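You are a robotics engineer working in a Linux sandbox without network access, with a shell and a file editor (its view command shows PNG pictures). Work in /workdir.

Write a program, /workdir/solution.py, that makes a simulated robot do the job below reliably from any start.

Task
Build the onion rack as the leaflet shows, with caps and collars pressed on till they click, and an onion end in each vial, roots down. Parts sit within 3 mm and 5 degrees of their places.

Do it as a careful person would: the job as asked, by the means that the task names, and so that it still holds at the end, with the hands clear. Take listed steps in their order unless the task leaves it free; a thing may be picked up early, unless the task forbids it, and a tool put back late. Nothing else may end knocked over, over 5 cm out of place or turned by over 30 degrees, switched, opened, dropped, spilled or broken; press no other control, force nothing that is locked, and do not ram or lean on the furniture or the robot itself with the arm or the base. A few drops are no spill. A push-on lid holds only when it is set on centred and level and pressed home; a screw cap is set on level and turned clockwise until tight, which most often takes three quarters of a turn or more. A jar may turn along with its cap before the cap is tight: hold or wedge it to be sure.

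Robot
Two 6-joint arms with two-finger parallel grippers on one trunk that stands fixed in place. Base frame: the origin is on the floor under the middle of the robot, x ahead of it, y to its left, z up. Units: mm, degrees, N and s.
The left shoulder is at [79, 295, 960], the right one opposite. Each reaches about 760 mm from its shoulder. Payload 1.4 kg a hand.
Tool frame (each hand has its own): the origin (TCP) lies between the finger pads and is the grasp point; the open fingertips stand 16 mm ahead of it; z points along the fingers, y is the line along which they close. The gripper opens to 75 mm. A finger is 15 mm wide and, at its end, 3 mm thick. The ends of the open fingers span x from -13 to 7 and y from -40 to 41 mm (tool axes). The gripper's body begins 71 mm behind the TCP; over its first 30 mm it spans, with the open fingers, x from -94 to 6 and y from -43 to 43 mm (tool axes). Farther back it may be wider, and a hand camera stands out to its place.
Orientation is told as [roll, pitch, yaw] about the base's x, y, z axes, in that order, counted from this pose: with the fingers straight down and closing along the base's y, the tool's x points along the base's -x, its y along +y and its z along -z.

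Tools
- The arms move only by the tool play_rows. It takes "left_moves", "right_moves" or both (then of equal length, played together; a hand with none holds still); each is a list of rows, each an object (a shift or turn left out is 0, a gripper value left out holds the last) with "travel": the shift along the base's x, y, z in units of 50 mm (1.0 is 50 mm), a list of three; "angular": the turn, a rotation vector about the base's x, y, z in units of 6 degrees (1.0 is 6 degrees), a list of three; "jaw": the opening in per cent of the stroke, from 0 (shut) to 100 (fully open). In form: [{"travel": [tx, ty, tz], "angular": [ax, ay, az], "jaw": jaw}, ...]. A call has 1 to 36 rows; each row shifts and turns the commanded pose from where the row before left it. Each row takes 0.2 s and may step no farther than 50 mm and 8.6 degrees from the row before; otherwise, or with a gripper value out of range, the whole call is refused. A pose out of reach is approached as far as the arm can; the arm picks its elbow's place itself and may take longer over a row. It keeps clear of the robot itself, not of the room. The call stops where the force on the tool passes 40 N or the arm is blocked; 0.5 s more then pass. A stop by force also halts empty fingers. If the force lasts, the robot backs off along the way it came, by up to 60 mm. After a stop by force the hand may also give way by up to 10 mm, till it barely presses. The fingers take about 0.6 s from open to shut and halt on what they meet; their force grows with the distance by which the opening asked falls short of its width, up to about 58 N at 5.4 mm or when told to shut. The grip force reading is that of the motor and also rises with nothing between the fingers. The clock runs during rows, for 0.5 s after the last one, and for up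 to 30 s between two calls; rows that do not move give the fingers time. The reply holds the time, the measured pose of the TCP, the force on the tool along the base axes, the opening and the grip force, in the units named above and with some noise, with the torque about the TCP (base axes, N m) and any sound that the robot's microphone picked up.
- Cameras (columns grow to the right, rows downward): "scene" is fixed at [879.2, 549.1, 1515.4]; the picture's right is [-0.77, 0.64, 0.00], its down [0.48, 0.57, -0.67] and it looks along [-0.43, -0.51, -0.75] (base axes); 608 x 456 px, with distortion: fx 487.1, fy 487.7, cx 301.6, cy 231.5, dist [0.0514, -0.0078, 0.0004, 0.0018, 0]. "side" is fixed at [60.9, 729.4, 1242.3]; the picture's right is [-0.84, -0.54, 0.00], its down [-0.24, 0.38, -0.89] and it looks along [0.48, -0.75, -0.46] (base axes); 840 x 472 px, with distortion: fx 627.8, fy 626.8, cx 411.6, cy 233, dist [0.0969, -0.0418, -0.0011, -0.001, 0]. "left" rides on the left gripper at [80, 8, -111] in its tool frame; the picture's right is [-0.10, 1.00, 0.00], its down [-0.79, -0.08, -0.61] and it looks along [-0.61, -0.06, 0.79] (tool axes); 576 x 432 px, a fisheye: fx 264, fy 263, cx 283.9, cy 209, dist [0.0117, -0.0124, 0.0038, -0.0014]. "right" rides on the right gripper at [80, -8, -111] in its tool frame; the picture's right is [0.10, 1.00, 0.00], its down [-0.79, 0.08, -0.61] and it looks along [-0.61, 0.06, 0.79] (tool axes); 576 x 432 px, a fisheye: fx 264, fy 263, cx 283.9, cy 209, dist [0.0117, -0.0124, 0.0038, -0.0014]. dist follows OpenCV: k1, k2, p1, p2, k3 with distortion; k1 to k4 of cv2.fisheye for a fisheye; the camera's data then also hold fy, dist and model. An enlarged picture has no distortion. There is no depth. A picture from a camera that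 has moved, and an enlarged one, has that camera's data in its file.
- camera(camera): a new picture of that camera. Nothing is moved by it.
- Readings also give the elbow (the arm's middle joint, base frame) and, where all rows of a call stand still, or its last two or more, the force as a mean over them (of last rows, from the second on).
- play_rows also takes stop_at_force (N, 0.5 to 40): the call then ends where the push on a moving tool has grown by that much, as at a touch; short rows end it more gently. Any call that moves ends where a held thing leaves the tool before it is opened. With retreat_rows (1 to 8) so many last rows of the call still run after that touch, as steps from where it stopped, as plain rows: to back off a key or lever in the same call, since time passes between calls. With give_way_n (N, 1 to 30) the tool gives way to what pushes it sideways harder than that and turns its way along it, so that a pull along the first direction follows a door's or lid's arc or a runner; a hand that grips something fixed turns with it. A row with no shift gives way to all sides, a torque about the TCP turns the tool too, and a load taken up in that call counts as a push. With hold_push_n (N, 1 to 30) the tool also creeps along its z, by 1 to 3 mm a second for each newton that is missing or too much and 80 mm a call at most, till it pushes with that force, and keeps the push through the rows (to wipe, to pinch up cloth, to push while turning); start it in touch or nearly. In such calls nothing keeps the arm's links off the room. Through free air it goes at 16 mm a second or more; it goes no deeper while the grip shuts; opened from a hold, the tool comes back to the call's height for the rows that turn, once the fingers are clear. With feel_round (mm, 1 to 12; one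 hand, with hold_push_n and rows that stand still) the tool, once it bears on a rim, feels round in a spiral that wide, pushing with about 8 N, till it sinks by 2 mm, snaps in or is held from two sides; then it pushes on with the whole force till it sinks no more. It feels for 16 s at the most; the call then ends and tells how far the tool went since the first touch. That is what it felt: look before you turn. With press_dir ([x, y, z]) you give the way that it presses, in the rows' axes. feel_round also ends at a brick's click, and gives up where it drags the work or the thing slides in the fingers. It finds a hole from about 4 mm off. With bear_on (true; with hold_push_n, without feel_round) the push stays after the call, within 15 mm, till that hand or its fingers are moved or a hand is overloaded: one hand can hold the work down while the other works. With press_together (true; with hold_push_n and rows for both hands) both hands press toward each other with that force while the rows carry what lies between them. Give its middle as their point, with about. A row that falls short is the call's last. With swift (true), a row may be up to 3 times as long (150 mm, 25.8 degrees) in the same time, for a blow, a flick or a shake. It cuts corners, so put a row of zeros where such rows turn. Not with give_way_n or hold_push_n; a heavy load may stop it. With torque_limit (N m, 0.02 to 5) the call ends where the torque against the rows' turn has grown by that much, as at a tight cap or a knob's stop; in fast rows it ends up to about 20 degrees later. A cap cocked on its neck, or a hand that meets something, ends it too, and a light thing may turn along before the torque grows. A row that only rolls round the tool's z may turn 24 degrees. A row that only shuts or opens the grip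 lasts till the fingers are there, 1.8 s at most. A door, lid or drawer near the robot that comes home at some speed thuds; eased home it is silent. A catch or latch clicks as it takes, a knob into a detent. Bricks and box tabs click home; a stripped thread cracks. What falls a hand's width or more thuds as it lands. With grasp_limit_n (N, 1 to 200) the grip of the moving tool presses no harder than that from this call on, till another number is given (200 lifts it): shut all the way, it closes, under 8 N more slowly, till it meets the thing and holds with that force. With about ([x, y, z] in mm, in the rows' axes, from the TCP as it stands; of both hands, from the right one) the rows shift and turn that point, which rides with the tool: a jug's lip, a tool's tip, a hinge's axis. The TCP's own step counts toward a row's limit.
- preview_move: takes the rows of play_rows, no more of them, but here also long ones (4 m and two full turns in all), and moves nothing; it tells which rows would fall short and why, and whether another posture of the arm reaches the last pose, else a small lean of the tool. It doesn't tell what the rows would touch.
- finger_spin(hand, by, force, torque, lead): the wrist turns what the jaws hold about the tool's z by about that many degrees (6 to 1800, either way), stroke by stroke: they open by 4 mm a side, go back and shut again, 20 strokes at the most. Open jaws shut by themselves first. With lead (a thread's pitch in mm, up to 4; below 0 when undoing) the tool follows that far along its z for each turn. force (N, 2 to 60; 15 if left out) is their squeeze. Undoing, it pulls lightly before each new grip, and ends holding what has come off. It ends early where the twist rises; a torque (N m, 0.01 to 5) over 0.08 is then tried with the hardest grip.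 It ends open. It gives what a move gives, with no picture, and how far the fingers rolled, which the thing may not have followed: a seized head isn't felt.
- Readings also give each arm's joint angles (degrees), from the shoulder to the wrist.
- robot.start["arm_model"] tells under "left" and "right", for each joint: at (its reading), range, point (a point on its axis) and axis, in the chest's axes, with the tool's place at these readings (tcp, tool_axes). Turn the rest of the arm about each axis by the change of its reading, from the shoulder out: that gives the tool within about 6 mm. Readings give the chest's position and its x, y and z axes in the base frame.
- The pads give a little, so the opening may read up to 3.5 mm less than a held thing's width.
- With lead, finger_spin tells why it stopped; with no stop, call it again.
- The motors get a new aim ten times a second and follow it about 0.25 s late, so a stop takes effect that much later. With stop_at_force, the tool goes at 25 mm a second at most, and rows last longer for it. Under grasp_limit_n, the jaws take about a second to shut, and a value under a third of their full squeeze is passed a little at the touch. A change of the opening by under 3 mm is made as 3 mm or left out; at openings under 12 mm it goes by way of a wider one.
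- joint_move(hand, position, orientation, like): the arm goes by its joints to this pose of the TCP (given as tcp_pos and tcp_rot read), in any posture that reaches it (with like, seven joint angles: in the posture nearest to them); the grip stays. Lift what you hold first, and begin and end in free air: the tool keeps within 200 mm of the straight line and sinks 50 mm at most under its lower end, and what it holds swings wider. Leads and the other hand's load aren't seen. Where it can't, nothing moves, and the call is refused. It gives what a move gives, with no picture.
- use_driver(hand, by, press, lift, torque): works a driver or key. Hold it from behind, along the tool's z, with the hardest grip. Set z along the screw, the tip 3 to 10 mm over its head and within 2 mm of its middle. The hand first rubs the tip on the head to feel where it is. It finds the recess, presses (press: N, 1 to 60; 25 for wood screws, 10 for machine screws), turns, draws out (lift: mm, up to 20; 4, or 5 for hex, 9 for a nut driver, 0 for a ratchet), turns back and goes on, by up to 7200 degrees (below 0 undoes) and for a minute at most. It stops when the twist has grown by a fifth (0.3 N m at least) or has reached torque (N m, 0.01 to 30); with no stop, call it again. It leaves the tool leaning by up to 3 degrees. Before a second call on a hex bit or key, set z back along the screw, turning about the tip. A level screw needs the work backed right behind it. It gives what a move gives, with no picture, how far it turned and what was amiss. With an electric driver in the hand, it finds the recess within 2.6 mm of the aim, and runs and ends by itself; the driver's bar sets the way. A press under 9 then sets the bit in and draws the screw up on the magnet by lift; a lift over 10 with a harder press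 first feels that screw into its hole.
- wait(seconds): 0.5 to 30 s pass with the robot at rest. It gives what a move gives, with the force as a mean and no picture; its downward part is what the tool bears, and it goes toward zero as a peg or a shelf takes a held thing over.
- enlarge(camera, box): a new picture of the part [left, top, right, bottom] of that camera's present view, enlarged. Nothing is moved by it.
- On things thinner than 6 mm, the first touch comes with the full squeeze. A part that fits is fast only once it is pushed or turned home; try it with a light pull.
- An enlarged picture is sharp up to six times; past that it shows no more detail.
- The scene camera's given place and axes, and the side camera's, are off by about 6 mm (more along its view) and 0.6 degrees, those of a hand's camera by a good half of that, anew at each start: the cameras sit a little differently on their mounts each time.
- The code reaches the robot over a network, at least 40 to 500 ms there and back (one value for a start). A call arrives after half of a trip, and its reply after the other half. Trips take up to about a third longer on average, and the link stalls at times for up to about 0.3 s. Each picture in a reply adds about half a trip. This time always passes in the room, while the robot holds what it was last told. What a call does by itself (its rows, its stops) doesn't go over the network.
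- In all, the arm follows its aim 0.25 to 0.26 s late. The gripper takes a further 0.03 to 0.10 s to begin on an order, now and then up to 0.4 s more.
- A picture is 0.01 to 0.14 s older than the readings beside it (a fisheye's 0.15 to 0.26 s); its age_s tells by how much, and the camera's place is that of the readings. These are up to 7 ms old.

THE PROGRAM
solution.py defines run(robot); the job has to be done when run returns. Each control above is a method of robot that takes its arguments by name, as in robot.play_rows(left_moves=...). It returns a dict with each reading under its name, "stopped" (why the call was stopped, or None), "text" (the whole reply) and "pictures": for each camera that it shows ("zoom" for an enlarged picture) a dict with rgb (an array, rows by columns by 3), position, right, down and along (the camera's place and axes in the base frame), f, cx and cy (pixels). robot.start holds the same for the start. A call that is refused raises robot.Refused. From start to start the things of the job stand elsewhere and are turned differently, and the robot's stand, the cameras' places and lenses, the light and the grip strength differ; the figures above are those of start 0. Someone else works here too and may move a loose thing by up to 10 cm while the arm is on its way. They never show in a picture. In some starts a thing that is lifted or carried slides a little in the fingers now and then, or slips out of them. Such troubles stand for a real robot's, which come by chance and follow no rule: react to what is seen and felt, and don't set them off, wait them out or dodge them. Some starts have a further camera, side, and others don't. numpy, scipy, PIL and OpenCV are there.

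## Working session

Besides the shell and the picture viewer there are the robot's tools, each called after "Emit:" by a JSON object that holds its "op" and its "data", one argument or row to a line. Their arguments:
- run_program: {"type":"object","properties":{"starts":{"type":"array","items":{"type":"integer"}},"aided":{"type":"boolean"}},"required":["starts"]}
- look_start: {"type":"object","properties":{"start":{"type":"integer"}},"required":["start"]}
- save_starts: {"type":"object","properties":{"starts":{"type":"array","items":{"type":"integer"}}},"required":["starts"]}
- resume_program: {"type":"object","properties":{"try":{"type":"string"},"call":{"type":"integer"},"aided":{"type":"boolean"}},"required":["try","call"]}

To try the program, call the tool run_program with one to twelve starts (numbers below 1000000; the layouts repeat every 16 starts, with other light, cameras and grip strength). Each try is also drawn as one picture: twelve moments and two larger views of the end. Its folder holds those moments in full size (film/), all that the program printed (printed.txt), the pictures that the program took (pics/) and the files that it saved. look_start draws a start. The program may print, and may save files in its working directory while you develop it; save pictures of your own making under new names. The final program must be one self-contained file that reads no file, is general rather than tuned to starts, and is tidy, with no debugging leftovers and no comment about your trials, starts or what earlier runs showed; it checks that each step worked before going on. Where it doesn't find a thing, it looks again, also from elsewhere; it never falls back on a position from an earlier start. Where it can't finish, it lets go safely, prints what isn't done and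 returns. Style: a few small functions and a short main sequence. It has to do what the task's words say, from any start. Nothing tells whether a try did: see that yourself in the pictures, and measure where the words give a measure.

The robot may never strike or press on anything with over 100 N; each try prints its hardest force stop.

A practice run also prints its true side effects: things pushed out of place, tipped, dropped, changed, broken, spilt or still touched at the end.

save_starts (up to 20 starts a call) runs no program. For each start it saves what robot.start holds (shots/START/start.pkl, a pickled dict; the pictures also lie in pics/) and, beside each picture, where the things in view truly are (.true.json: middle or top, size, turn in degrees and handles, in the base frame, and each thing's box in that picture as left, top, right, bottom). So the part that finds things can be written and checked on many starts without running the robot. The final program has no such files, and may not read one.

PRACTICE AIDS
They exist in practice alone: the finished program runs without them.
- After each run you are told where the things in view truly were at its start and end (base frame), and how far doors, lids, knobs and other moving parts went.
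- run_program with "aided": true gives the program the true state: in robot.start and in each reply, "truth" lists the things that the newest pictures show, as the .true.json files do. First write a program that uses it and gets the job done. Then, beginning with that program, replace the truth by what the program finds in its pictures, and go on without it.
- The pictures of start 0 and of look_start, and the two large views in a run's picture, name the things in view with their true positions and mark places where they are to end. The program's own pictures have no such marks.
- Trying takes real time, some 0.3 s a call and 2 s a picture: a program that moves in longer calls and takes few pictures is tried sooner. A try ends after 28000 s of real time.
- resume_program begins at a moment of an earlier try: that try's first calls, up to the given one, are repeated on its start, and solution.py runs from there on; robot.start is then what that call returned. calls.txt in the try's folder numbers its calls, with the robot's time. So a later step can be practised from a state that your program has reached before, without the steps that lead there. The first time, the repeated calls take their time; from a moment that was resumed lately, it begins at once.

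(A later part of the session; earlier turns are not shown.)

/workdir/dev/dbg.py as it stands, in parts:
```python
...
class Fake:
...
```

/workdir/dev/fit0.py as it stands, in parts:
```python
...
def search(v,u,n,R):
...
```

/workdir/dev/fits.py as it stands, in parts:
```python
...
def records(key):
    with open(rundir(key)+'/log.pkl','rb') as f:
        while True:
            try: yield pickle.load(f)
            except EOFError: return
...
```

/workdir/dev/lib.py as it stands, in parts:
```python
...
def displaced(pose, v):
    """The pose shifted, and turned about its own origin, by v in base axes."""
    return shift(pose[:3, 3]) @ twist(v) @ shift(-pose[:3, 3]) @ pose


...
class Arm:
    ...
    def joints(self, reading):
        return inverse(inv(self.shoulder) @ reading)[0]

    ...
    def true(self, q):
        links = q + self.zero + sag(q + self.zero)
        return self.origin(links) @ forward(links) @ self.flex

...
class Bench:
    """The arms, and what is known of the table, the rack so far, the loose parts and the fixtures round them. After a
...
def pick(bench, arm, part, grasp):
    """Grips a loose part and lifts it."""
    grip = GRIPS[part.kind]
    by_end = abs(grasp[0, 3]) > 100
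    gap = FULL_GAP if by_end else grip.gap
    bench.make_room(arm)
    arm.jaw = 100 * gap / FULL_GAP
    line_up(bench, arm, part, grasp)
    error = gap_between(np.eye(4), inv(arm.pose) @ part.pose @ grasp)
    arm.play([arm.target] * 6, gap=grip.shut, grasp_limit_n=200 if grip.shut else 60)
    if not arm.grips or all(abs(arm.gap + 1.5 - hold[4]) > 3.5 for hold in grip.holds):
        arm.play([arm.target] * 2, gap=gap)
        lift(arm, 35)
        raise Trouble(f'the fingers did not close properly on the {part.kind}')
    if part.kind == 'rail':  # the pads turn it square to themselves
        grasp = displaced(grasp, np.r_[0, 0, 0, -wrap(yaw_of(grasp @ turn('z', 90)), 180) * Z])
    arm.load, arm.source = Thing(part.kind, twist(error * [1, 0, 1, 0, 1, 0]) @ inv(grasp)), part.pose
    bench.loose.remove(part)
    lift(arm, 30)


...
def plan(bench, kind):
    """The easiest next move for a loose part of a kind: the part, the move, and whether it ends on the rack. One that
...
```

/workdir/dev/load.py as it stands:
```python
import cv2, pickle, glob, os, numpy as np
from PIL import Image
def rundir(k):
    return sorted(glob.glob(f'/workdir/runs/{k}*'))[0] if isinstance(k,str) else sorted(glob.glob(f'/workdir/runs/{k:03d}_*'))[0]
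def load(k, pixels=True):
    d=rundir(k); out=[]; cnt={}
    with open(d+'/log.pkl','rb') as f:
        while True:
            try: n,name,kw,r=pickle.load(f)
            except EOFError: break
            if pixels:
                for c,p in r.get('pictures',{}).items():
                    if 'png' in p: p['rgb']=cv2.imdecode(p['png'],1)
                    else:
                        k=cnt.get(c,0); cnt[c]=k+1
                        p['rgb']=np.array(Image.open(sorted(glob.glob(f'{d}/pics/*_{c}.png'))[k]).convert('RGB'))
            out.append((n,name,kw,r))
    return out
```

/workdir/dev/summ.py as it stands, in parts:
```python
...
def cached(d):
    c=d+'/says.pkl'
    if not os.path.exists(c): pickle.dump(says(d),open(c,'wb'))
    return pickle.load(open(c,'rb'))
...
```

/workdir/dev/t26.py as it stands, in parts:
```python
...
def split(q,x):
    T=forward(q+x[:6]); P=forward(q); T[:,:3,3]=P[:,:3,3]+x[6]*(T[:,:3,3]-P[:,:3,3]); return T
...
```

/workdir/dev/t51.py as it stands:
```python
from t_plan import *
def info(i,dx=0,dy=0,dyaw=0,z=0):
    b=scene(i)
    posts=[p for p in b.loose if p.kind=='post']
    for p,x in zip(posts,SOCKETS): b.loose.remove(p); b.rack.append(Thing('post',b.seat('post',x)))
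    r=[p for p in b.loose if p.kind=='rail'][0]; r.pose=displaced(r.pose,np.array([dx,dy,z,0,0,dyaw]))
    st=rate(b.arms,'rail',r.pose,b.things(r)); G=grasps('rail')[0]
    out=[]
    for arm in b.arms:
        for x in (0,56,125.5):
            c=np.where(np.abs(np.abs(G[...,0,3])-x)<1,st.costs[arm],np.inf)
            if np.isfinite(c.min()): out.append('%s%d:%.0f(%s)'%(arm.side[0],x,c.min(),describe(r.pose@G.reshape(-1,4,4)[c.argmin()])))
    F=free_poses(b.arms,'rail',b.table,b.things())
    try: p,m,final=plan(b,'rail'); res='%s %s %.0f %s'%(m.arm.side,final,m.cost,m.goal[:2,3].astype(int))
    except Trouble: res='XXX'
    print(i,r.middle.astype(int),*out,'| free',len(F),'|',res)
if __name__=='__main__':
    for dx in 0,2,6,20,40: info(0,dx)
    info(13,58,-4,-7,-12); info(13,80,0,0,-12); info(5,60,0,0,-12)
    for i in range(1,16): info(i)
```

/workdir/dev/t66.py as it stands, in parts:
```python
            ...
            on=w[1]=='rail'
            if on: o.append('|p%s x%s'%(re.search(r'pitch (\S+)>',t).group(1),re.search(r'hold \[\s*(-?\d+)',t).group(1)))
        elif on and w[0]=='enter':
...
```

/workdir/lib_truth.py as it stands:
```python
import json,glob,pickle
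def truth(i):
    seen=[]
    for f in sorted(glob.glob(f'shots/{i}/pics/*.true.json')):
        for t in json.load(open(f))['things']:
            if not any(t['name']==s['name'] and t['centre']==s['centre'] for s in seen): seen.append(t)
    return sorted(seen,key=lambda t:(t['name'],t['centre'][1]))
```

```bash
cd /workdir/dev; export OMP_NUM_THREADS=1 OPENBLAS_NUM_THREADS=1; cat t80.py; python t80.py 042_start232 308 322 vial | cut -c1-260; cat fits.py | head -50; sed -n 309,322p ../runs/042_start232/calls.txt | cut -c1-160
```

```text
from t51 import *
from fits import records
key,lo,hi=sys.argv[1],int(sys.argv[2]),int(sys.argv[3]); words=sys.argv[4].split(',')
for n,name,kw,r in records(key):
    if lo<=n<=hi and name=='play_rows':
        side='left' if 'left_moves' in kw else 'right'; p=np.array(r[side+'_tcp_pos'])
        o=[]
        for w in words:
            T=[t for t in r.get('truth',[]) if w in t['name']]
            T=sorted(T,key=lambda t:norm(np.subtract(t['centre'],p)))[:2 if w=='square' else 1]
            o+=['%s %s/%d'%(w[:4],np.round(t['centre']).astype(int).tolist(),t['tilt']) for t in T]
        print(n,side[0],len(kw[side+'_moves']),p,'g%.1f/%.0f'%(r[side+'_finger_gap'],r[side+'_grip_force']),'F',r[side+'_ft_force'],r.get('heard') or '',r['stopped'] or '',*o)
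    if n>hi: break
308 l 8 [511.4 -32.  883.3] g46.5/0 F [-0.7, 0.6, -1.6]   vial [515, -60, 818]/0
310 l 23 [269.9 380.2 996.9] g46.5/0 F [2.8, -0.4, 0.9]   vial [351, 302, 784]/0
311 r 36 [337.6 310.9 890.5] g46.2/0 F [-1.5, -4.1, 1.0]   vial [351, 302, 784]/0
312 r 1 [337.6 310.9 890.5] g46.2/0 F [-2.4, -4.1, 1.0]   vial [351, 302, 784]/0
314 r 6 [342.9 310.8 861.9] g46.2/0 F [0.4, 1.9, 1.5]   vial [351, 302, 784]/0
316 r 4 [340.9 310.4 850.6] g46.2/0 F [-0.1, -0.3, 1.2]   vial [351, 302, 784]/0
317 r 4 [346.1 313.3 852.5] g46.2/0 F [-4.3, -9.2, 0.5]   vial [351, 302, 784]/0
318 r 6 [347.8 314.9 854.4] g0.0/39 F [-4.5, -7.4, -0.4]   vial [514, 23, 798]/0
319 r 2 [347.8 315.  852.9] g45.6/0 F [-0.4, -0.9, 0.1]   vial [514, 23, 798]/0
320 r 9 [349.3 315.5 894.8] g45.6/0 F [-3.3, -4.0, 1.3]   vial [514, 23, 798]/0
321 r 36 [ 275.5 -385.1 1000.7] g45.6/0 F [3.8, 0.4, 1.8]   vial [423, -204, 749]/0
322 r 1 [ 275.4 -385.2 1000.7] g45.6/0 F [4.9, 0.1, 1.5]   vial [423, -204, 749]/0
"""fits.py run calls(comma list or a-b) [cols scale] [-b]: draws the fits (blue before, red after) in the pictures of those calls"""
from dbg import *
import pickle
from load import rundir
def records(key):
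    with open(rundir(key)+'/log.pkl','rb') as f:
        while True:
            try: yield pickle.load(f)
            except EOFError: return
def show(key,want):
    pics={}; ims={}; notes={}
    for n,name,kw,r in records(key):
        if name in('camera','enlarge') and n in want:
            pics[n]=p=list(r['pictures'].values())[0]; p['rgb']=cv2.imdecode(p['png'],1); ims[n]=p['rgb'].copy(); cv2.putText(ims[n],key[-2:]+':'+str(n),(4,20),0,.7,(255,0,255),2)
        if name=='note' and kw.get('what')=='align' and kw['pic'] in pics:
            N=notes.setdefault(kw['pic'],{}); k=kw['things'][0][0]
            if k not in N or kw['share']-.12>N[k]['share']: N[k]=kw
    for n,N in notes.items():
        for line,(k,kw) in enumerate(N.items()):
            v=View(pics[n]); v.pose=kw['pose']
            for piece in hand_pieces(kw['gap']): v.cover(carry(kw['tool'],piece))
            oth=[Thing(*t) for t in kw['others']]
            try:
                if '-b' in sys.argv: draw(v,[Thing(*t) for t in kw['things']],oth,(0,80,255),ims[n])
                draw(v,[Thing(k_,kw['move']@p,s) for k_,p,s in kw['things']],oth,(255,0,0) if line==0 else (255,255,0),ims[n])
            except Exception as e: print(e)
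            cv2.putText(ims[n],'%s %.2f'%(k,kw['share']),(4,42+22*line),0,.7,(255,0,255),2)
    return list(ims.values())
if __name__=='__main__':
    ims=[]; a=[]
    for x in sys.argv[1:]:
        if ':' in x:
            key,calls=x.split(':'); want=set()
            for c in calls.split(','):
                lo,_,hi=c.partition('-'); want|=set(range(int(lo),int(hi or lo)+1))
            ims+=show(key,want)
        elif x[0]!='-': a.append(x)
    mont(ims,'/tmp/m1.png',int(a[0]) if a else 4,float(a[1]) if len(a)>1 else .8)
309 593.5 s enlarge
310 599.2 s play_rows
311 607.0 s play_rows
312 607.8 s play_rows
313 607.8 s enlarge
314 609.8 s play_rows
315 609.8 s enlarge
316 611.3 s play_rows
317 612.7 s play_rows
318 614.9 s play_rows
319 616.2 s play_rows
320 618.6 s play_rows
321 626.4 s play_rows
322 627.1 s play_rows
```

```bash
cd /workdir/dev; export OMP_NUM_THREADS=1 OPENBLAS_NUM_THREADS=1; python fits.py 042_start232:313,315 2 1 -b; cat > t86.py <<'EOF'
from fits import *
for n,name,kw,r in records('042_start232'):
    if 311<=n<=321 and name!='note': print(n,name,[(np.round(t['centre']).astype(int).tolist(),t['tilt']) for t in r.get('truth',[]) if t['name']=='growing vial'], np.round(r.get('right_joint angles',[])), r.get('heard'))
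    if 311<=n<=321 and name=='note' and kw['what']=='align': print(n,'align',kw['share'],(kw['move']@kw['things'][0][1])[:3,3],'tool',kw['tool'][:3,3],kw['tool'][:3,2])
    if n>322: break
EOF
python t86.py
```

```text
311 play_rows [([351, 302, 784], 0), ([515, -89, 798], 0), ([514, 23, 798], 0), ([515, -33, 798], 0)] [64. 66.  0. 35. 28. 86. -1.] None
312 play_rows [([351, 302, 784], 0), ([515, -89, 798], 0), ([514, 23, 798], 0), ([515, -33, 798], 0)] [65. 66.  0. 35. 28. 86. -1.] None
313 enlarge [([351, 302, 784], 0), ([515, -89, 798], 0), ([514, 23, 798], 0), ([515, -33, 798], 0)] [] None
313 align 0.7470974605850387 [351.45 301.7  738.52] tool [346.58 296.94 874.45] [ 0.25  0.7  -0.67]
314 play_rows [([351, 302, 784], 0), ([515, -89, 798], 0), ([514, 23, 798], 0), ([515, -33, 798], 0)] [64. 68.  0. 38. 24. 86. -2.] None
315 enlarge [([351, 302, 784], 0), ([515, -89, 798], 0), ([514, 23, 798], 0), ([515, -33, 798], 0)] [] None
315 align 0.8174488118864367 [352.01 301.78 738.39] tool [349.63 296.91 845.68] [ 0.25  0.69 -0.68]
316 play_rows [([351, 302, 784], 0), ([515, -89, 798], 0), ([514, 23, 798], 0), ([515, -33, 798], 0)] [64. 68.  0. 40. 22. 86. -1.] None
317 play_rows [([351, 302, 784], 0), ([515, -89, 798], 0), ([514, 23, 798], 0), ([515, -33, 798], 0)] [64. 69.  0. 38. 22. 86. -2.] None
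318 play_rows [([424, -59, 756], 90), ([515, -89, 798], 0), ([514, 23, 798], 0), ([515, -33, 798], 0)] [64. 69.  0. 38. 22. 86. -2.] None
319 play_rows [([423, -59, 756], 90), ([515, -89, 798], 0), ([514, 23, 798], 0), ([515, -33, 798], 0)] [64. 70.  0. 38. 22. 86. -2.] None
320 play_rows [([423, -59, 756], 90), ([515, -89, 798], 0), ([514, 23, 798], 0), ([515, -33, 798], 0)] [64. 69.  0. 30. 29. 85. -2.] None
321 play_rows [([423, -59, 756], 90), ([515, -89, 798], 0), ([514, 23, 798], 0), ([515, -33, 798], 0)] [-17.  -0.   0. 100.  79.  92. -16.] None
```

View /tmp/m1.png

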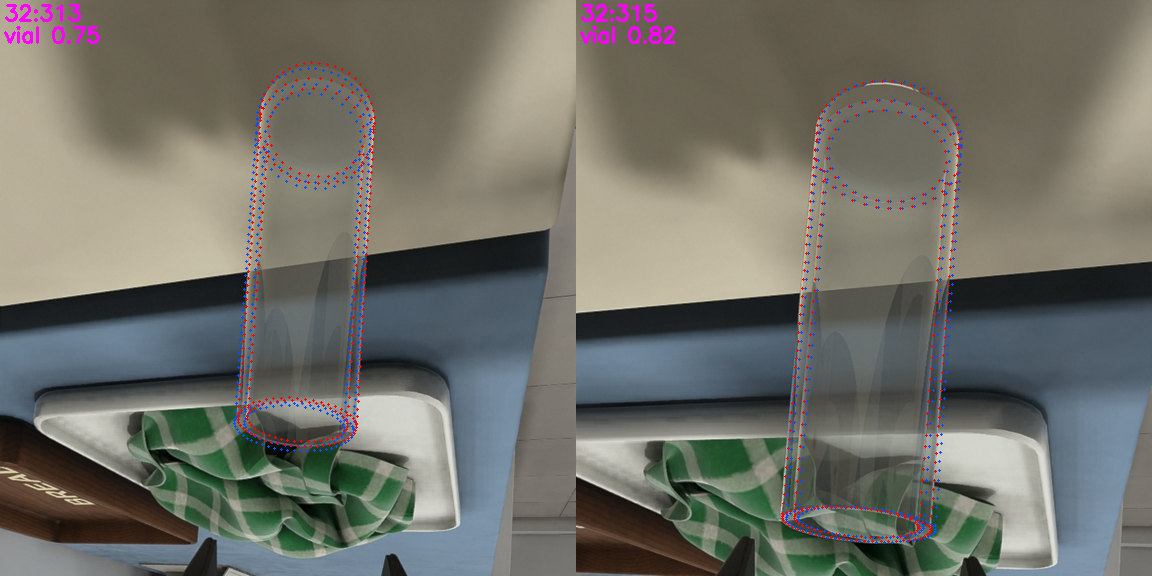

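```bash
cd /workdir/dev; export OMP_NUM_THREADS=1 OPENBLAS_NUM_THREADS=1; sed -n 50,140p hooks.py; sed -n 1,25p summ.py; ls ../runs/*/log.pkl | wc -l; ls ../runs/*/log.pkl | cut -d/ -f3 | cut -c1-3 | uniq -c | tr '\n' ' '
```

```text
    return (d, t['tilt']) if norm(d) < 150 else None


@_wrap('calibrate')
def _(f, arm, base):
    base, views = f(arm, base)
    _dbg['robot'].note(what='cal', side=arm.side, zero=arm.zero, flex=arm.flex, mount=arm.mount, foot=arm.foot, base=base, offset=arm.offset)
    say('CAL', arm.side, 'zero', arm.zero, 'offset', gap_between(np.eye(4), arm.offset), 'foot', gap_between(arm.shoulder, arm.foot), 'shares', np.round(_dbg.pop('bases', []), 2).tolist())
    return base, views


@_wrap('fit_base')
def _(f, *a):
    r = f(*a); _dbg.setdefault('bases', []).append(r[0]); return r


@_wrap('take_stock')
def _(f, bench, views):
    t0 = _time.process_time(); f(bench, views)
    _dbg['robot'].note(what='stock', views=[(v.number, v.pose, v.tool, v.gap) for v in views], things=[(t.kind, t.pose, t.solids) for t in bench.things()], table=(bench.table.pose, bench.table.solids), rack=len(bench.rack))
    say('STOCK %.0fs' % (_time.process_time() - t0), 'base', bench.rack[0].middle, np.round(_dbg.pop('bases', []), 2).tolist(), 'rack', len(bench.rack), *['%s%s' % (t.kind, t.middle.astype(int)[:2].tolist()) for t in bench.loose])


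@_wrap('plan')
def _(f, bench, kind):
    t0 = _time.process_time(); part, m, final = f(bench, kind)
    pitch = lambda p: -np.degrees(np.arctan2(p[2, 0], -p[2, 2]))
    say('PLAN', kind, m.arm.side, 'final' if final else 'relay', part.middle.astype(int), '->', m.goal[:3, 3].astype(int), 'cost %.1f pitch %.0f>%.0f' % (m.cost, pitch(part.pose @ m.grasp), pitch(m.goal @ m.grasp)),
        'hold', m.grasp[:3, 3], 't=%.0f cpu %.0f' % (m.arm.reply['clock'], _time.process_time() - t0))
    return part, m, final


@_wrap('pick')
def _(f, bench, arm, part, grasp):
    before = part.middle; f(bench, arm, part, grasp)
    say('  picked: moved', part.middle - before, 'share %.2f' % _dbg['last'][0], 'gap', arm.gap, 'load', gap_between(inv(grasp), arm.load.pose)[:3], 'true', _true(arm, part.kind, arm.held.middle))


@_wrap('look_at_load')
def _(f, arm, view, others):
    before = arm.load.pose; _dbg['shares'] = []; r = f(arm, view, others); _dbg['load'] = max(_dbg['shares']), gap_between(before, arm.load.pose); return r


@_wrap('sight')
def _(f, bench, arm, goal, reach):
    try:
        return f(bench, arm, goal, reach)
    finally:
        say('  sight load %.2f' % _dbg['load'][0], _dbg['load'][1], 'rack %.2f' % _dbg['last'][0], _dbg['last'][1][:3], 'tilt %.0f' % tilt_of(arm.held.pose), 'true', _true(arm, arm.load.kind, arm.held.middle))


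def _traced(name):
    @_wrap(name)
    def _(f, arm, goal, *a):
        r = f(arm, goal, *a)
        say('  ', name, r, 'h %.1f' % height_over(arm, goal), gap_between(goal, arm.held.pose), 'F', arm.reply[arm.side + '_ft_force'], 'gap', arm.gap, 'clicks', arm.clicks,
            'true', _true(arm, arm.load.kind, Thing(arm.load.kind, goal).middle))
        return r


for _n in ('enter', 'sink', 'press'):
    _traced(_n)


@_wrap('check_seat')
def _(f, bench, arm, part):
    n = arm.robot.n
    try:
        f(bench, arm, part)
    finally:
        say('  CHECK', part.kind, '%.2f' % _dbg['last'][0], _dbg['last'][1], 'true', _true(arm, part.kind, part.middle), 'calls', arm.robot.n - n, 'ok' if part in bench.rack else 'REJECTED')


@_wrap('set_down')
def _(f, bench, arm, goal):
    f(bench, arm, goal); part = bench.loose[-1]; say('  set down', part.kind, 'load %.2f' % _dbg['load'][0], _dbg['load'][1], 'true', _true(arm, part.kind, part.middle))


_init = Trouble.__init__
def _trouble(self, text):
    _init(self, text)
    if text != 'out of sight': say('TROUBLE', text)
Trouble.__init__ = _trouble

_Bench = Bench.__init__
def _bench(self, robot):
    _Bench(self, robot); _dbg['bench'] = self
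Bench.__init__ = _bench


@_wrap('run')
"""summ.py RUN [-all]: one line per move; only the moves that needed a retry unless -all"""
import sys,re,glob,pickle,os
def says(d):
    out=[]
    with open(d+'/log.pkl','rb') as f:
        while True:
            try: n,name,kw,r=pickle.load(f)
            except Exception: break
            if name=='note' and kw.get('what')=='say': out.append((n,kw['text']))
            elif name=='play_rows' and (r['stopped'] or 'short by' in r['text']): out.append((n,'STOP '+str(r['stopped'] or 'short')[:60]))
    return out
def cached(d):
    c=d+'/says.pkl'
    if not os.path.exists(c): pickle.dump(says(d),open(c,'wb'))
    return pickle.load(open(c,'rb'))
def true(t):
    m=re.search(r'true \(array\(\[(.*?)\]\), (\d+)',t)
    return '(%s;%s)'%(','.join('%.0f'%float(x) for x in m.group(1).split(',')),m.group(2)) if m else '()'
if __name__=='__main__':
  for d in sorted(glob.glob('/workdir/runs/%s*'%sys.argv[1])):
    print('==',d[-7:]); lines=[]
    for n,t in cached(d):
        w=t.split()
        if w[0]=='PLAN': lines.append('%d %s %s%s p%s'%(n,w[1],w[2][0],'' if w[3]=='final' else '*',re.search(r'pitch (\S+)',t).group(1)))
        elif not lines: continue
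185
      2 004       1 005       2 006       8 007       1 008       1 009       1 010       1 011       2 012       4 013       2 014       4 015       4 016       8 017       1 018       8 019       2 020       3 021      12 022      12 023       5 025       6 026      12 027      12 028      12 029       6 030       3 031      12 032       8 033       6 035      12 039      12 042 
```

```bash
cd /workdir/dev; export OMP_NUM_THREADS=1 OPENBLAS_NUM_THREADS=1; cat > t87.py <<'EOF'
"""error of the hand against the planned grasp just before closing, from the says"""
from summ import *
import numpy as np
R={}
for d in sorted(glob.glob('/workdir/runs/0[2-4]*')):
    if not os.path.exists(d+'/log.pkl') or int(d.split('/')[-1][:3])<27: continue
    for n,t in cached(d):
        if t.startswith('PLAN'): plan=t
        elif t.strip().startswith('picked'):
            e=np.array(re.search(r'load \[(.*?)\]',t).group(1).split(),float); p=float(re.search(r'pitch (\S+)>',plan).group(1))
            up=-e[0]*np.sin(np.radians(p))-e[2]*np.cos(np.radians(p)); fw=-e[0]*np.cos(np.radians(p))+e[2]*np.sin(np.radians(p))
            R.setdefault(plan.split()[1],[]).append((-up,-fw,p,d[-12:],n,re.search(r'gap (\S+)',t).group(1)))
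        elif 'did not close' in t: print(d[-12:],n,t[8:],re.sub(r'\s+',' ',plan)[:110])
for k,v in R.items():
    a=np.array([x[:2] for x in v]); print(k,len(v),'hand high by: mean %.1f sd %.1f'%(a[:,0].mean(),a[:,0].std()),np.percentile(a[:,0],[0,1,5,95,99,100]).round(1),'forward',np.percentile(a[:,1],[0,1,5,95,99,100]).round(1))
    print('    ',[(round(x[0],1),round(x[1],1),int(x[2]),*x[3:]) for x in v if np.hypot(x[0],x[1])>5])
EOF
python t87.py | sed 's/np.float64//g' | cut -c1-700
```

```text
/027_start99 506 the fingers did not close properly on the onion PLAN onion right relay [ 596 -505 758] -> [365 95 748] cost 3.5 pitch 24>24 hold [-10.3 1.8 67.3] t=951 cpu 12
028_start110 256 the fingers did not close properly on the vial PLAN vial right final [358 310 783] -> [ 473 -178 754] cost 7.4 pitch 51>51 hold [-3.1 -5.4 89. ] t=397 cpu 0
029_start119 420 the fingers did not close properly on the onion PLAN onion right final [ 539 -210 758] -> [451 -12 758] cost 16.9 pitch 3>93 hold [-11.3 -2. 71.4] t=746 cpu 1
033_start135 215 the fingers did not close properly on the post PLAN post right final [436 264 779] -> [479 146 754] cost 5.9 pitch 57>57 hold [-0. -5.9 52.8] t=386 cpu 0
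033_start135 255 the fingers did not close properly on the post PLAN post left final [435 262 780] -> [479 147 754] cost 5.1 pitch 30>30 hold [-0. -3.5 55.1] t=455 cpu 0
039_start179 467 the fingers did not close properly on the onion PLAN onion right relay [ 590 -503 758] -> [365 35 748] cost 3.3 pitch 21>21 hold [-10.6 1.9 67.9] t=1014 cpu 1
039_start184 252 the fingers did not close properly on the vial PLAN vial right final [352 302 783] -> [ 515 -144 754] cost 6.5 pitch 48>48 hold [-2. -5.6 89.4] t=362 cpu 0
042_start232 320 the fingers did not close properly on the vial PLAN vial right final [352 301 784] -> [ 514 -145 754] cost 6.5 pitch 48>48 hold [-2. -5.6 89.4] t=517 cpu 0
post 210 hand high by: mean -0.0 sd 1.8 [-8.8 -6.5 -2.4  2.6  4.4 10.8] forward [-4.5 -3.4 -2.2  2.   3.3  4.8]
     [((-7.3), (-4.5), 15, '028_start106', 91, '25.2'), ((-8.8), (-3.5), 63, '029_start121', 91, '24.8'), ((-6.1), (-3.8), 15, '031_start106', 91, '25.2'), ((10.8), (-1.4), -30, '033_start131', 165, '25.1'), ((3.0), (4.8), -33, '033_start142', 212, '25.5'), ((-6.5), (-2.7), 51, '035_start177', 91, '25.2'), ((-4.5), (-2.7), 30, '039_start187', 122, '25.2'), ((4.6), (2.0), 33, '042_start226', 91, '25.2')]
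rail 111 hand high by: mean 1.3 sd 2.9 [-4.6 -3.2 -1.6  6.8 12.1 13.1] forward [-2.  -2.  -1.7  9.6 11.  11.1]
     [((12.2), (4.0), 42, '027_start101', 112, '21.2'), ((11.8), (2.9), 24, '028_start105', 112, '21.4'), ((5.2), (3.7), 30, '028_start108', 112, '21.3'), ((0.6), (10.8), 42, '028_start128', 111, '21.3'), ((0.6), (9.4), 42, '028_start144', 111, '21.4'), ((1.5), (8.7), 42, '/028_start96', 111, '21.4'), ((0.4), (11.1), 42, '/029_start96', 111, '22.1'), ((10.7), (2.8), 42, '030_start117', 112, '21.4'), ((7.8), (2.8), 33, '031_start119', 111, '21.3'), ((8.7), (5.7), 21, '032_start129', 112, '22.1'), ((13.1), (3.9), 24, '032_start137', 121, '21.3'), ((5.2), (0.9), 33, '039_start183', 111, '23.4'), ((-1.0), (11.1), 42, '039_start192', 111, '21.2'), ((3.9), (9.6), 42, '042_start208', 111, '21.4'), 
cap 152 hand high by: mean 0.9 sd 1.5 [-3.2 -2.9 -1.2  3.1  5.7  8.5] forward [-3.4 -3.2 -2.2  3.3  4.2  4.5]
     [((4.2), (3.2), 54, '027_start112', 154, '22.4'), ((6.1), (4.2), 15, '035_start172', 133, '21.8'), ((5.2), (4.0), 45, '035_start175', 154, '22.1'), ((3.1), (4.5), 18, '039_start183', 131, '22.2'), ((8.5), (2.8), 55, '042_start272', 315, '22.1')]
vial 304 hand high by: mean 0.3 sd 2.1 [-5.2 -5.  -2.4  4.8  6.4  8.3] forward [-5.3 -3.5 -2.2  2.7  3.7  4.2]
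     [((4.9), (4.2), 33, '027_start100', 239, '30.8'), ((5.8), (2.9), 27, '027_start102', 247, '29.9'), ((4.7), (3.2), 42, '/027_start98', 285, '29.9'), ((5.1), (2.4), 42, '028_start106', 298, '30.4'), ((5.5), (3.2), 30, '028_start111', 216, '30.0'), ((8.3), (4.2), 39, '028_start113', 282, '30.1'), ((-5.1), (-4.4), 18, '029_start107', 235, '30.4'), ((5.8), (1.5), 30, '029_start119', 213, '30.8'), ((5.2), (2.5), 24, '/029_start96', 325, '30.0'), ((-3.9), (-3.5), 21, '032_start132', 198, '30.4'), ((4.5), (2.9), 27, '032_start132', 220, '31.0'), ((-4.4), (-3.5), 36, '032_start133', 196, '31.2'), ((5.9), (3.5), 15, '032_start134', 249, '30.1'), ((6.7), (3.2), 30, '035_start172', 216, '30.7'), ((
collar 282 hand high by: mean 0.1 sd 1.3 [-3.2 -2.9 -1.7  2.5  5.2  6.2] forward [-3.3 -3.1 -2.2  2.3  4.1  5.1]
     [((6.2), (2.0), 30, '027_start100', 313, '31.9'), ((5.6), (2.5), 18, '028_start113', 302, '31.8'), ((5.1), (3.6), 48, '029_start124', 320, '31.9'), ((5.0), (2.5), 30, '032_start132', 312, '31.9'), ((4.1), (5.1), 24, '032_start135', 276, '32.3'), ((5.9), (4.9), 30, '035_start173', 306, '31.7'), ((2.5), (4.4), 18, '039_start186', 379, '32.8')]
onion 346 hand high by: mean 0.9 sd 1.7 [-4.4 -3.5 -1.8  3.5  5.9  9.2] forward [-3.7 -3.4 -2.4  2.7  4.4  6.2]
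     [((5.9), (2.0), -3, '027_start100', 417, '10.1'), ((3.7), (4.3), -6, '027_start100', 461, '10.1'), ((4.4), (5.3), 18, '027_start101', 405, '9.7'), ((4.6), (3.4), 15, '028_start104', 351, '9.6'), ((7.4), (4.3), 3, '028_start125', 392, '10.1'), ((-4.1), (-3.4), 3, '032_start135', 396, '10.3'), ((5.8), (1.1), 0, '032_start135', 440, '10.3'), ((4.0), (6.2), -6, '032_start142', 436, '10.3'), ((4.6), (4.5), -6, '035_start174', 414, '10.1'), ((3.4), (5.0), 18, '035_start181', 481, '10.1'), ((9.2), (-2.0), 0, '039_start183', 436, '10.5'), ((7.4), (2.4), 0, '042_start240', 350, '9.9')]
```

```bash
cd /workdir/dev; export OMP_NUM_THREADS=1 OPENBLAS_NUM_THREADS=1; cat > t88.py <<'EOF'
"""t88.py KEY lo hi: commanded against read joint angles"""
from t_plan import *
from fits import records
np.set_printoptions(precision=2,suppress=True,linewidth=200)
def walk(key,lo,hi):
    b=None
    for n,name,kw,r in records(key):
        if b is None:
            for p in r['pictures'].values(): p['rgb']=cv2.imdecode(p['png'],1)
            b=Bench(Fake(r))
        if name=='note' and kw.get('what')=='cal':
            a=b.arms[kw['side']=='right']; a.zero,a.flex,a.mount,a.foot,a.offset=kw['zero'],kw['flex'],kw['mount'],kw['foot'],kw['offset']
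        if name=='play_rows':
            a=b.arms['right_moves' in kw]
            for row in kw[a.side+'_moves']: a.aim=displaced(a.aim,np.r_[np.array(row['travel'])*50,np.array(row['angular'])*6])
            a.reply=r
            if r['stopped'] or 'short by' in r['text']: a.aim=a.reading
            if lo<=n<=hi: yield n,a,r
        if n>hi: break
if __name__=='__main__':
  for spec in sys.argv[1:]:
    key,lo,hi=spec.split(':'); print(key)
    for n,a,r in walk(key,int(lo),int(hi)):
        q=a.joints(a.reading); c=a.joints(a.aim)
        print(n,a.side[0],'cmd',c,'cmd-read',c-q,'true',a.true(q)[:3,3].round(1),'g%.0f'%a.gap,r[a.side+'_ft_force'])
EOF
python t88.py 042_start232:312:319 039_start184:244:251 028_start110:248:255 042_start208:105:111
```

```text
042_start232
312 r cmd [64.84 68.13 32.61 28.86  4.72 -0.93] cmd-read [ 0.28  1.63 -1.89  0.28  0.3   0.25] true [344.8 297.1 873.6] g46 [-2.4, -4.1, 1.0]
314 r cmd [64.29 69.23 36.43 24.67  3.52 -2.25] cmd-read [-0.09  0.93 -0.75  0.17 -0.2  -0.31] true [350.2 296.3 845. ] g46 [0.4, 1.9, 1.5]
316 r cmd [63.93 69.79 37.25 23.21  4.74 -1.15] cmd-read [-0.4   1.61 -2.69  1.26  0.43  0.12] true [348.2 295.6 833.8] g46 [-0.1, -0.3, 1.2]
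317 r cmd [63.74 70.87 35.88 22.66  4.28 -2.29] cmd-read [-0.35  1.7  -2.21  0.72  0.02 -0.44] true [353.5 298.6 835.4] g46 [-4.3, -9.2, 0.5]
318 r cmd [63.74 70.87 35.88 22.66  4.28 -2.29] cmd-read [-0.29  1.58 -1.91  1.14  0.02 -0.25] true [355.2 300.3 837.1] g0 [-4.5, -7.4, -0.4]
319 r cmd [63.74 70.87 35.88 22.66  4.28 -2.29] cmd-read [-0.27  1.31 -1.65  1.05 -0.09 -0.23] true [355.2 300.4 835.6] g46 [-0.4, -0.9, 0.1]
039_start184
244 r cmd [64.22 66.7  34.96 27.75  4.18 -1.54] cmd-read [ 0.17  0.22  0.77 -0.96  0.48  0.26] true [350.9 296.3 876.3] g46 [-3.6, -8.6, 0.2]
246 r cmd [64.54 63.84 45.04 19.52  4.48 -1.18] cmd-read [ 0.29 -1.82  1.71 -1.37  0.41  0.39] true [346.1 293.5 842.1] g46 [5.5, 9.7, -0.7]
248 r cmd [64.66 63.4  47.17 16.73  3.79 -1.07] cmd-read [ 0.32 -1.33  0.43 -0.47 -0.16  0.41] true [346.  294.6 838.2] g46 [4.6, 8.7, -0.9]
249 r cmd [64.72 65.67 46.22 16.09  3.47 -1.04] cmd-read [ 0.24  0.6   0.94 -1.02  0.    0.31] true [348.  299.6 844.7] g46 [-1.5, -4.6, 0.8]
250 r cmd [64.72 65.67 46.22 16.09  3.47 -1.04] cmd-read [ 0.23  0.43  0.98 -0.79  0.01  0.3 ] true [348.2 300.1 843.6] g0 [0.5, 0.6, 1.1]
251 r cmd [64.72 65.67 46.22 16.09  3.47 -1.04] cmd-read [ 0.24  0.32  0.75 -0.76 -0.09  0.32] true [347.7 299.3 840.9] g46 [-2.7, -7.6, 0.3]
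028_start110
248 r cmd [64.83 68.38 34.48 25.74 -3.91  2.91] cmd-read [ 0.42  0.26  0.42 -0.36 -0.51  0.3 ] true [358.9 303.9 874.8] g46 [1.8, 1.9, 1.7]
250 r cmd [65.31 65.75 44.22 17.81 -4.25  2.92] cmd-read [ 0.28 -1.63  1.57 -1.14 -0.66  0.26] true [350.8 301.7 841.5] g46 [4.3, 8.2, -0.5]
252 r cmd [64.53 65.69 46.18 14.89 -4.45  2.96] cmd-read [-0.16 -0.94  0.18 -0.68 -0.5   0.24] true [355.  299.  835.7] g46 [3.7, 8.6, -1.0]
253 r cmd [64.47 68.27 44.92 13.91 -3.47  2.96] cmd-read [-0.25  0.82  0.65 -0.98  0.3   0.09] true [357.2 305.9 840.6] g46 [-2.4, -3.6, 2.5]
254 r cmd [64.47 68.27 44.92 13.91 -3.47  2.96] cmd-read [-0.23  0.68  0.62 -0.81  0.38  0.1 ] true [357.7 305.8 839.2] g0 [-2.8, -4.7, 2.2]
255 r cmd [64.47 68.27 44.92 13.91 -3.47  2.96] cmd-read [-0.29  0.73  0.72 -1.06  0.35  0.12] true [356.8 305.9 839.8] g46 [-1.0, -1.0, 0.2]
042_start208
106 l cmd [-17.9   82.27  22.5   32.4    2.28  -0.44] cmd-read [ 0.36  0.81  0.   -0.45  0.07 -0.32] true [689.6  98.3 790.4] g50 [-3.2, 0.9, 1.2]
108 l cmd [-18.06  82.18  26.22  30.21   2.52   0.64] cmd-read [ 0.2  -0.05  0.59  0.29  0.31  0.32] true [686.3  99.9 767.6] g50 [4.8, -2.4, 0.0]
109 l cmd [-18.27  81.11  27.45  29.27   2.57  -0.06] cmd-read [ 0.04 -0.82  0.97  0.19  0.4  -0.2 ] true [686.7  98.9 767.2] g50 [7.1, -1.3, -1.0]
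110 l cmd [-18.27  81.11  27.45  29.27   2.57  -0.06] cmd-read [ 0.05 -0.25  2.26  0.92  0.28  0.02] true [695.5  96.  783.8] g21 [7.3, -2.6, 0.9]
111 l cmd [-18.    78.33  22.56  33.78   2.58  -0.48] cmd-read [ 0.21 -0.88 -1.06 -0.    0.26 -0.25] true [688.8  99.4 806.1] g21 [2.6, -0.1, -2.2]
```

```bash
cd /workdir/dev; export OMP_NUM_THREADS=1 OPENBLAS_NUM_THREADS=1; python t88.py 027_start101:109:111 028_start105:109:111 032_start137:118:120 030_start117:109:111 029_start121:88:90 042_start272:312:314 028_start113:279:281 027_start99:502:504 029_start119:416:418 039_start179:463:465 | cut -c1-170
```

```text
027_start101
109 r cmd [ 23.46  78.59  32.36  30.59 -11.84  13.58] cmd-read [ 0.35 -0.23  0.62 -0.52  0.25 -0.3 ] true [662.  -70.8 765.5] g50 [-3.8, -2.3, 0.7]
110 r cmd [ 23.47  80.48  28.37  32.32 -12.71  14.56] cmd-read [ 0.23  0.37  0.87 -0.46 -0.29  0.46] true [669.  -67.4 773.4] g50 [-7.3, -3.3, 1.5]
111 r cmd [ 23.47  80.48  28.37  32.32 -12.71  14.56] cmd-read [ 0.29  0.34  0.73  0.19 -0.11  0.38] true [670.9 -67.8 773.6] g21 [7.5, 2.7, 1.1]
028_start105
109 l cmd [-30.04  66.    48.57  41.44  12.69 -34.05] cmd-read [-0.32 -0.47  0.52 -0.68 -0.17 -0.35] true [559.6  32.5 777.7] g50 [4.3, -1.7, 0.2]
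110 l cmd [-30.31  67.36  47.67  40.53  12.86 -34.22] cmd-read [-0.37  0.73  0.02 -1.07  0.01 -0.34] true [561.7  28.7 778.7] g50 [-7.0, 5.3, 0.8]
111 l cmd [-30.31  67.36  47.67  40.53  12.86 -34.22] cmd-read [-0.27  0.73  0.12 -0.28 -0.19 -0.24] true [564.7  26.4 779.9] g21 [-6.7, 4.6, 0.3]
032_start137
118 l cmd [-29.86  65.57  49.56  40.28  12.82 -33.55] cmd-read [-0.22 -0.16  0.49 -0.54  0.2  -0.  ] true [562.   31.8 779.2] g50 [5.3, -1.9, -0.1]
119 l cmd [-30.06  67.22  48.63  39.9   12.62 -32.68] cmd-read [-0.11  1.31 -0.34 -0.36  0.03  0.38] true [562.4  28.4 778.4] g50 [-4.6, 2.5, 0.3]
120 l cmd [-30.06  67.22  48.63  39.9   12.62 -32.68] cmd-read [-0.12  1.21 -0.15 -0.49 -0.01  0.29] true [562.6  28.6 778.5] g21 [-6.2, 3.5, 1.6]
030_start117
109 r cmd [ 23.6   78.32  31.74  32.05 -12.78  13.4 ] cmd-read [ 0.27 -0.69  1.37 -0.63 -0.39 -0.43] true [662.3 -69.7 769.6] g50 [-14.9, -7.3, 2.6]
110 r cmd [ 23.12  79.45  30.4   30.94 -12.5   13.81] cmd-read [ 0.   -0.16  1.54 -1.19 -0.05 -0.09] true [669.2 -69.7 773.2] g50 [-5.9, -2.6, 1.6]
111 r cmd [ 23.12  79.45  30.4   30.94 -12.5   13.81] cmd-read [-0.01 -0.22  1.4  -0.54  0.24 -0.08] true [670.8 -69.7 773.1] g21 [-8.8, -2.4, 0.5]
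029_start121
88 l cmd [-6.27 75.91 41.6  -3.66 -0.72 -3.45] cmd-read [ 0.2   1.52 -0.64 -0.44 -0.57 -0.42] true [775.3 214.1 821.8] g42 [-4.6, 0.0, 1.7]
89 l cmd [-6.43 77.25 41.27 -4.38  0.23 -3.47] cmd-read [ 0.14  0.72 -0.19 -1.12  0.05 -0.29] true [772.5 214.  801.8] g42 [-9.7, 0.6, 2.0]
90 l cmd [-6.43 77.25 41.27 -4.38  0.23 -3.47] cmd-read [ 0.16  0.69 -0.15 -1.03 -0.05 -0.26] true [772.8 214.1 802.1] g25 [-5.5, 0.2, 1.2]
042_start272
312 l cmd [-3.63 88.31 22.5  13.8  -6.12  6.65] cmd-read [ 0.05  0.42  0.   -0.43 -0.07 -0.33] true [760.6 241.5 762.2] g40 [-6.6, 0.9, 1.5]
313 l cmd [-3.65 89.03 22.5  12.29 -6.28  7.35] cmd-read [ 0.03  1.04  0.   -0.12  0.04  0.19] true [765.7 240.7 766.3] g40 [-1.0, 1.0, 1.4]
314 l cmd [-3.65 89.03 22.5  12.29 -6.28  7.35] cmd-read [ 0.07  0.39  0.    1.47 -0.04  0.18] true [768.1 240.2 763.3] g22 [5.3, 0.3, 0.0]
028_start113
279 r cmd [71.13 58.96 52.78 22.83 -1.52  1.68] cmd-read [-0.13 -0.99 -0.11 -0.15 -0.26  0.28] true [280.9 274.1 827.3] g46 [2.5, 4.7, 0.1]
280 r cmd [70.84 60.7  51.54 22.02 -0.41  1.09] cmd-read [-0.27  0.7  -0.1  -0.45  0.35 -0.03] true [283.6 280.9 835.5] g46 [-4.3, -8.3, -0.3]
281 r cmd [70.84 60.7  51.54 22.02 -0.41  1.09] cmd-read [-0.26  0.61  0.09 -0.55  0.34 -0.02] true [283.8 281.1 835.6] g30 [-1.8, -5.2, 0.1]
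027_start99
502 r cmd [-19.62  60.84  60.39  31.66   0.26 -21.51] cmd-read [-0.05 -0.15 -0.36  0.43  0.27 -0.45] true [ 587.6 -499.5  776.9] g28 [-0.5, -0.1, 0.1]
503 r cmd [-19.57  61.89  58.97  31.39  -0.02 -21.61] cmd-read [-0.    0.84 -1.41  0.52  0.02 -0.58] true [ 590.6 -500.6  778.6] g28 [-6.9, 1.9, 0.2]
504 r cmd [-19.57  61.89  58.97  31.39  -0.02 -21.61] cmd-read [-0.05  0.54 -0.26  0.02  0.07 -0.58] true [ 593.6 -501.4  781.4] g8 [-7.4, 2.1, 1.0]
029_start119
416 r cmd [ 7.38 71.53 35.89 71.91 10.56  4.2 ] cmd-read [ 0.45 -0.04 -1.56  0.77 -0.38 -0.21] true [ 534.3 -208.2  777.6] g28 [9.8, 0.3, 0.1]
417 r cmd [ 7.4  74.31 33.84 71.63 11.    4.73] cmd-read [ 0.36  1.82 -1.92  0.74  0.03  0.21] true [ 540.3 -206.5  776.1] g28 [-8.0, -1.0, 0.9]
418 r cmd [ 7.4  74.31 33.84 71.63 11.    4.73] cmd-read [ 0.38  1.64 -1.18  0.7  -0.33  0.22] true [ 543.  -205.3  777.6] g8 [-0.7, -0.5, 1.7]
039_start179
463 r cmd [-19.88  65.48  51.13  38.38  -0.62 -21.16] cmd-read [-0.15  0.7  -0.38 -0.15  0.06 -0.35] true [ 589.4 -504.2  781.9] g0 [-4.3, 1.9, 1.0]
464 r cmd [-19.88  65.48  51.13  38.38  -0.62 -21.16] cmd-read [-0.14  0.69 -0.36 -0.16  0.05 -0.35] true [ 589.4 -504.3  781.9] g0 [-2.8, 2.6, 1.5]
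465 r cmd [-19.88  65.48  51.13  38.38  -0.62 -21.16] cmd-read [-0.13  0.68 -0.34 -0.17  0.05 -0.34] true [ 589.4 -504.4  781.9] g0 [-3.4, 2.6, 2.0]
```

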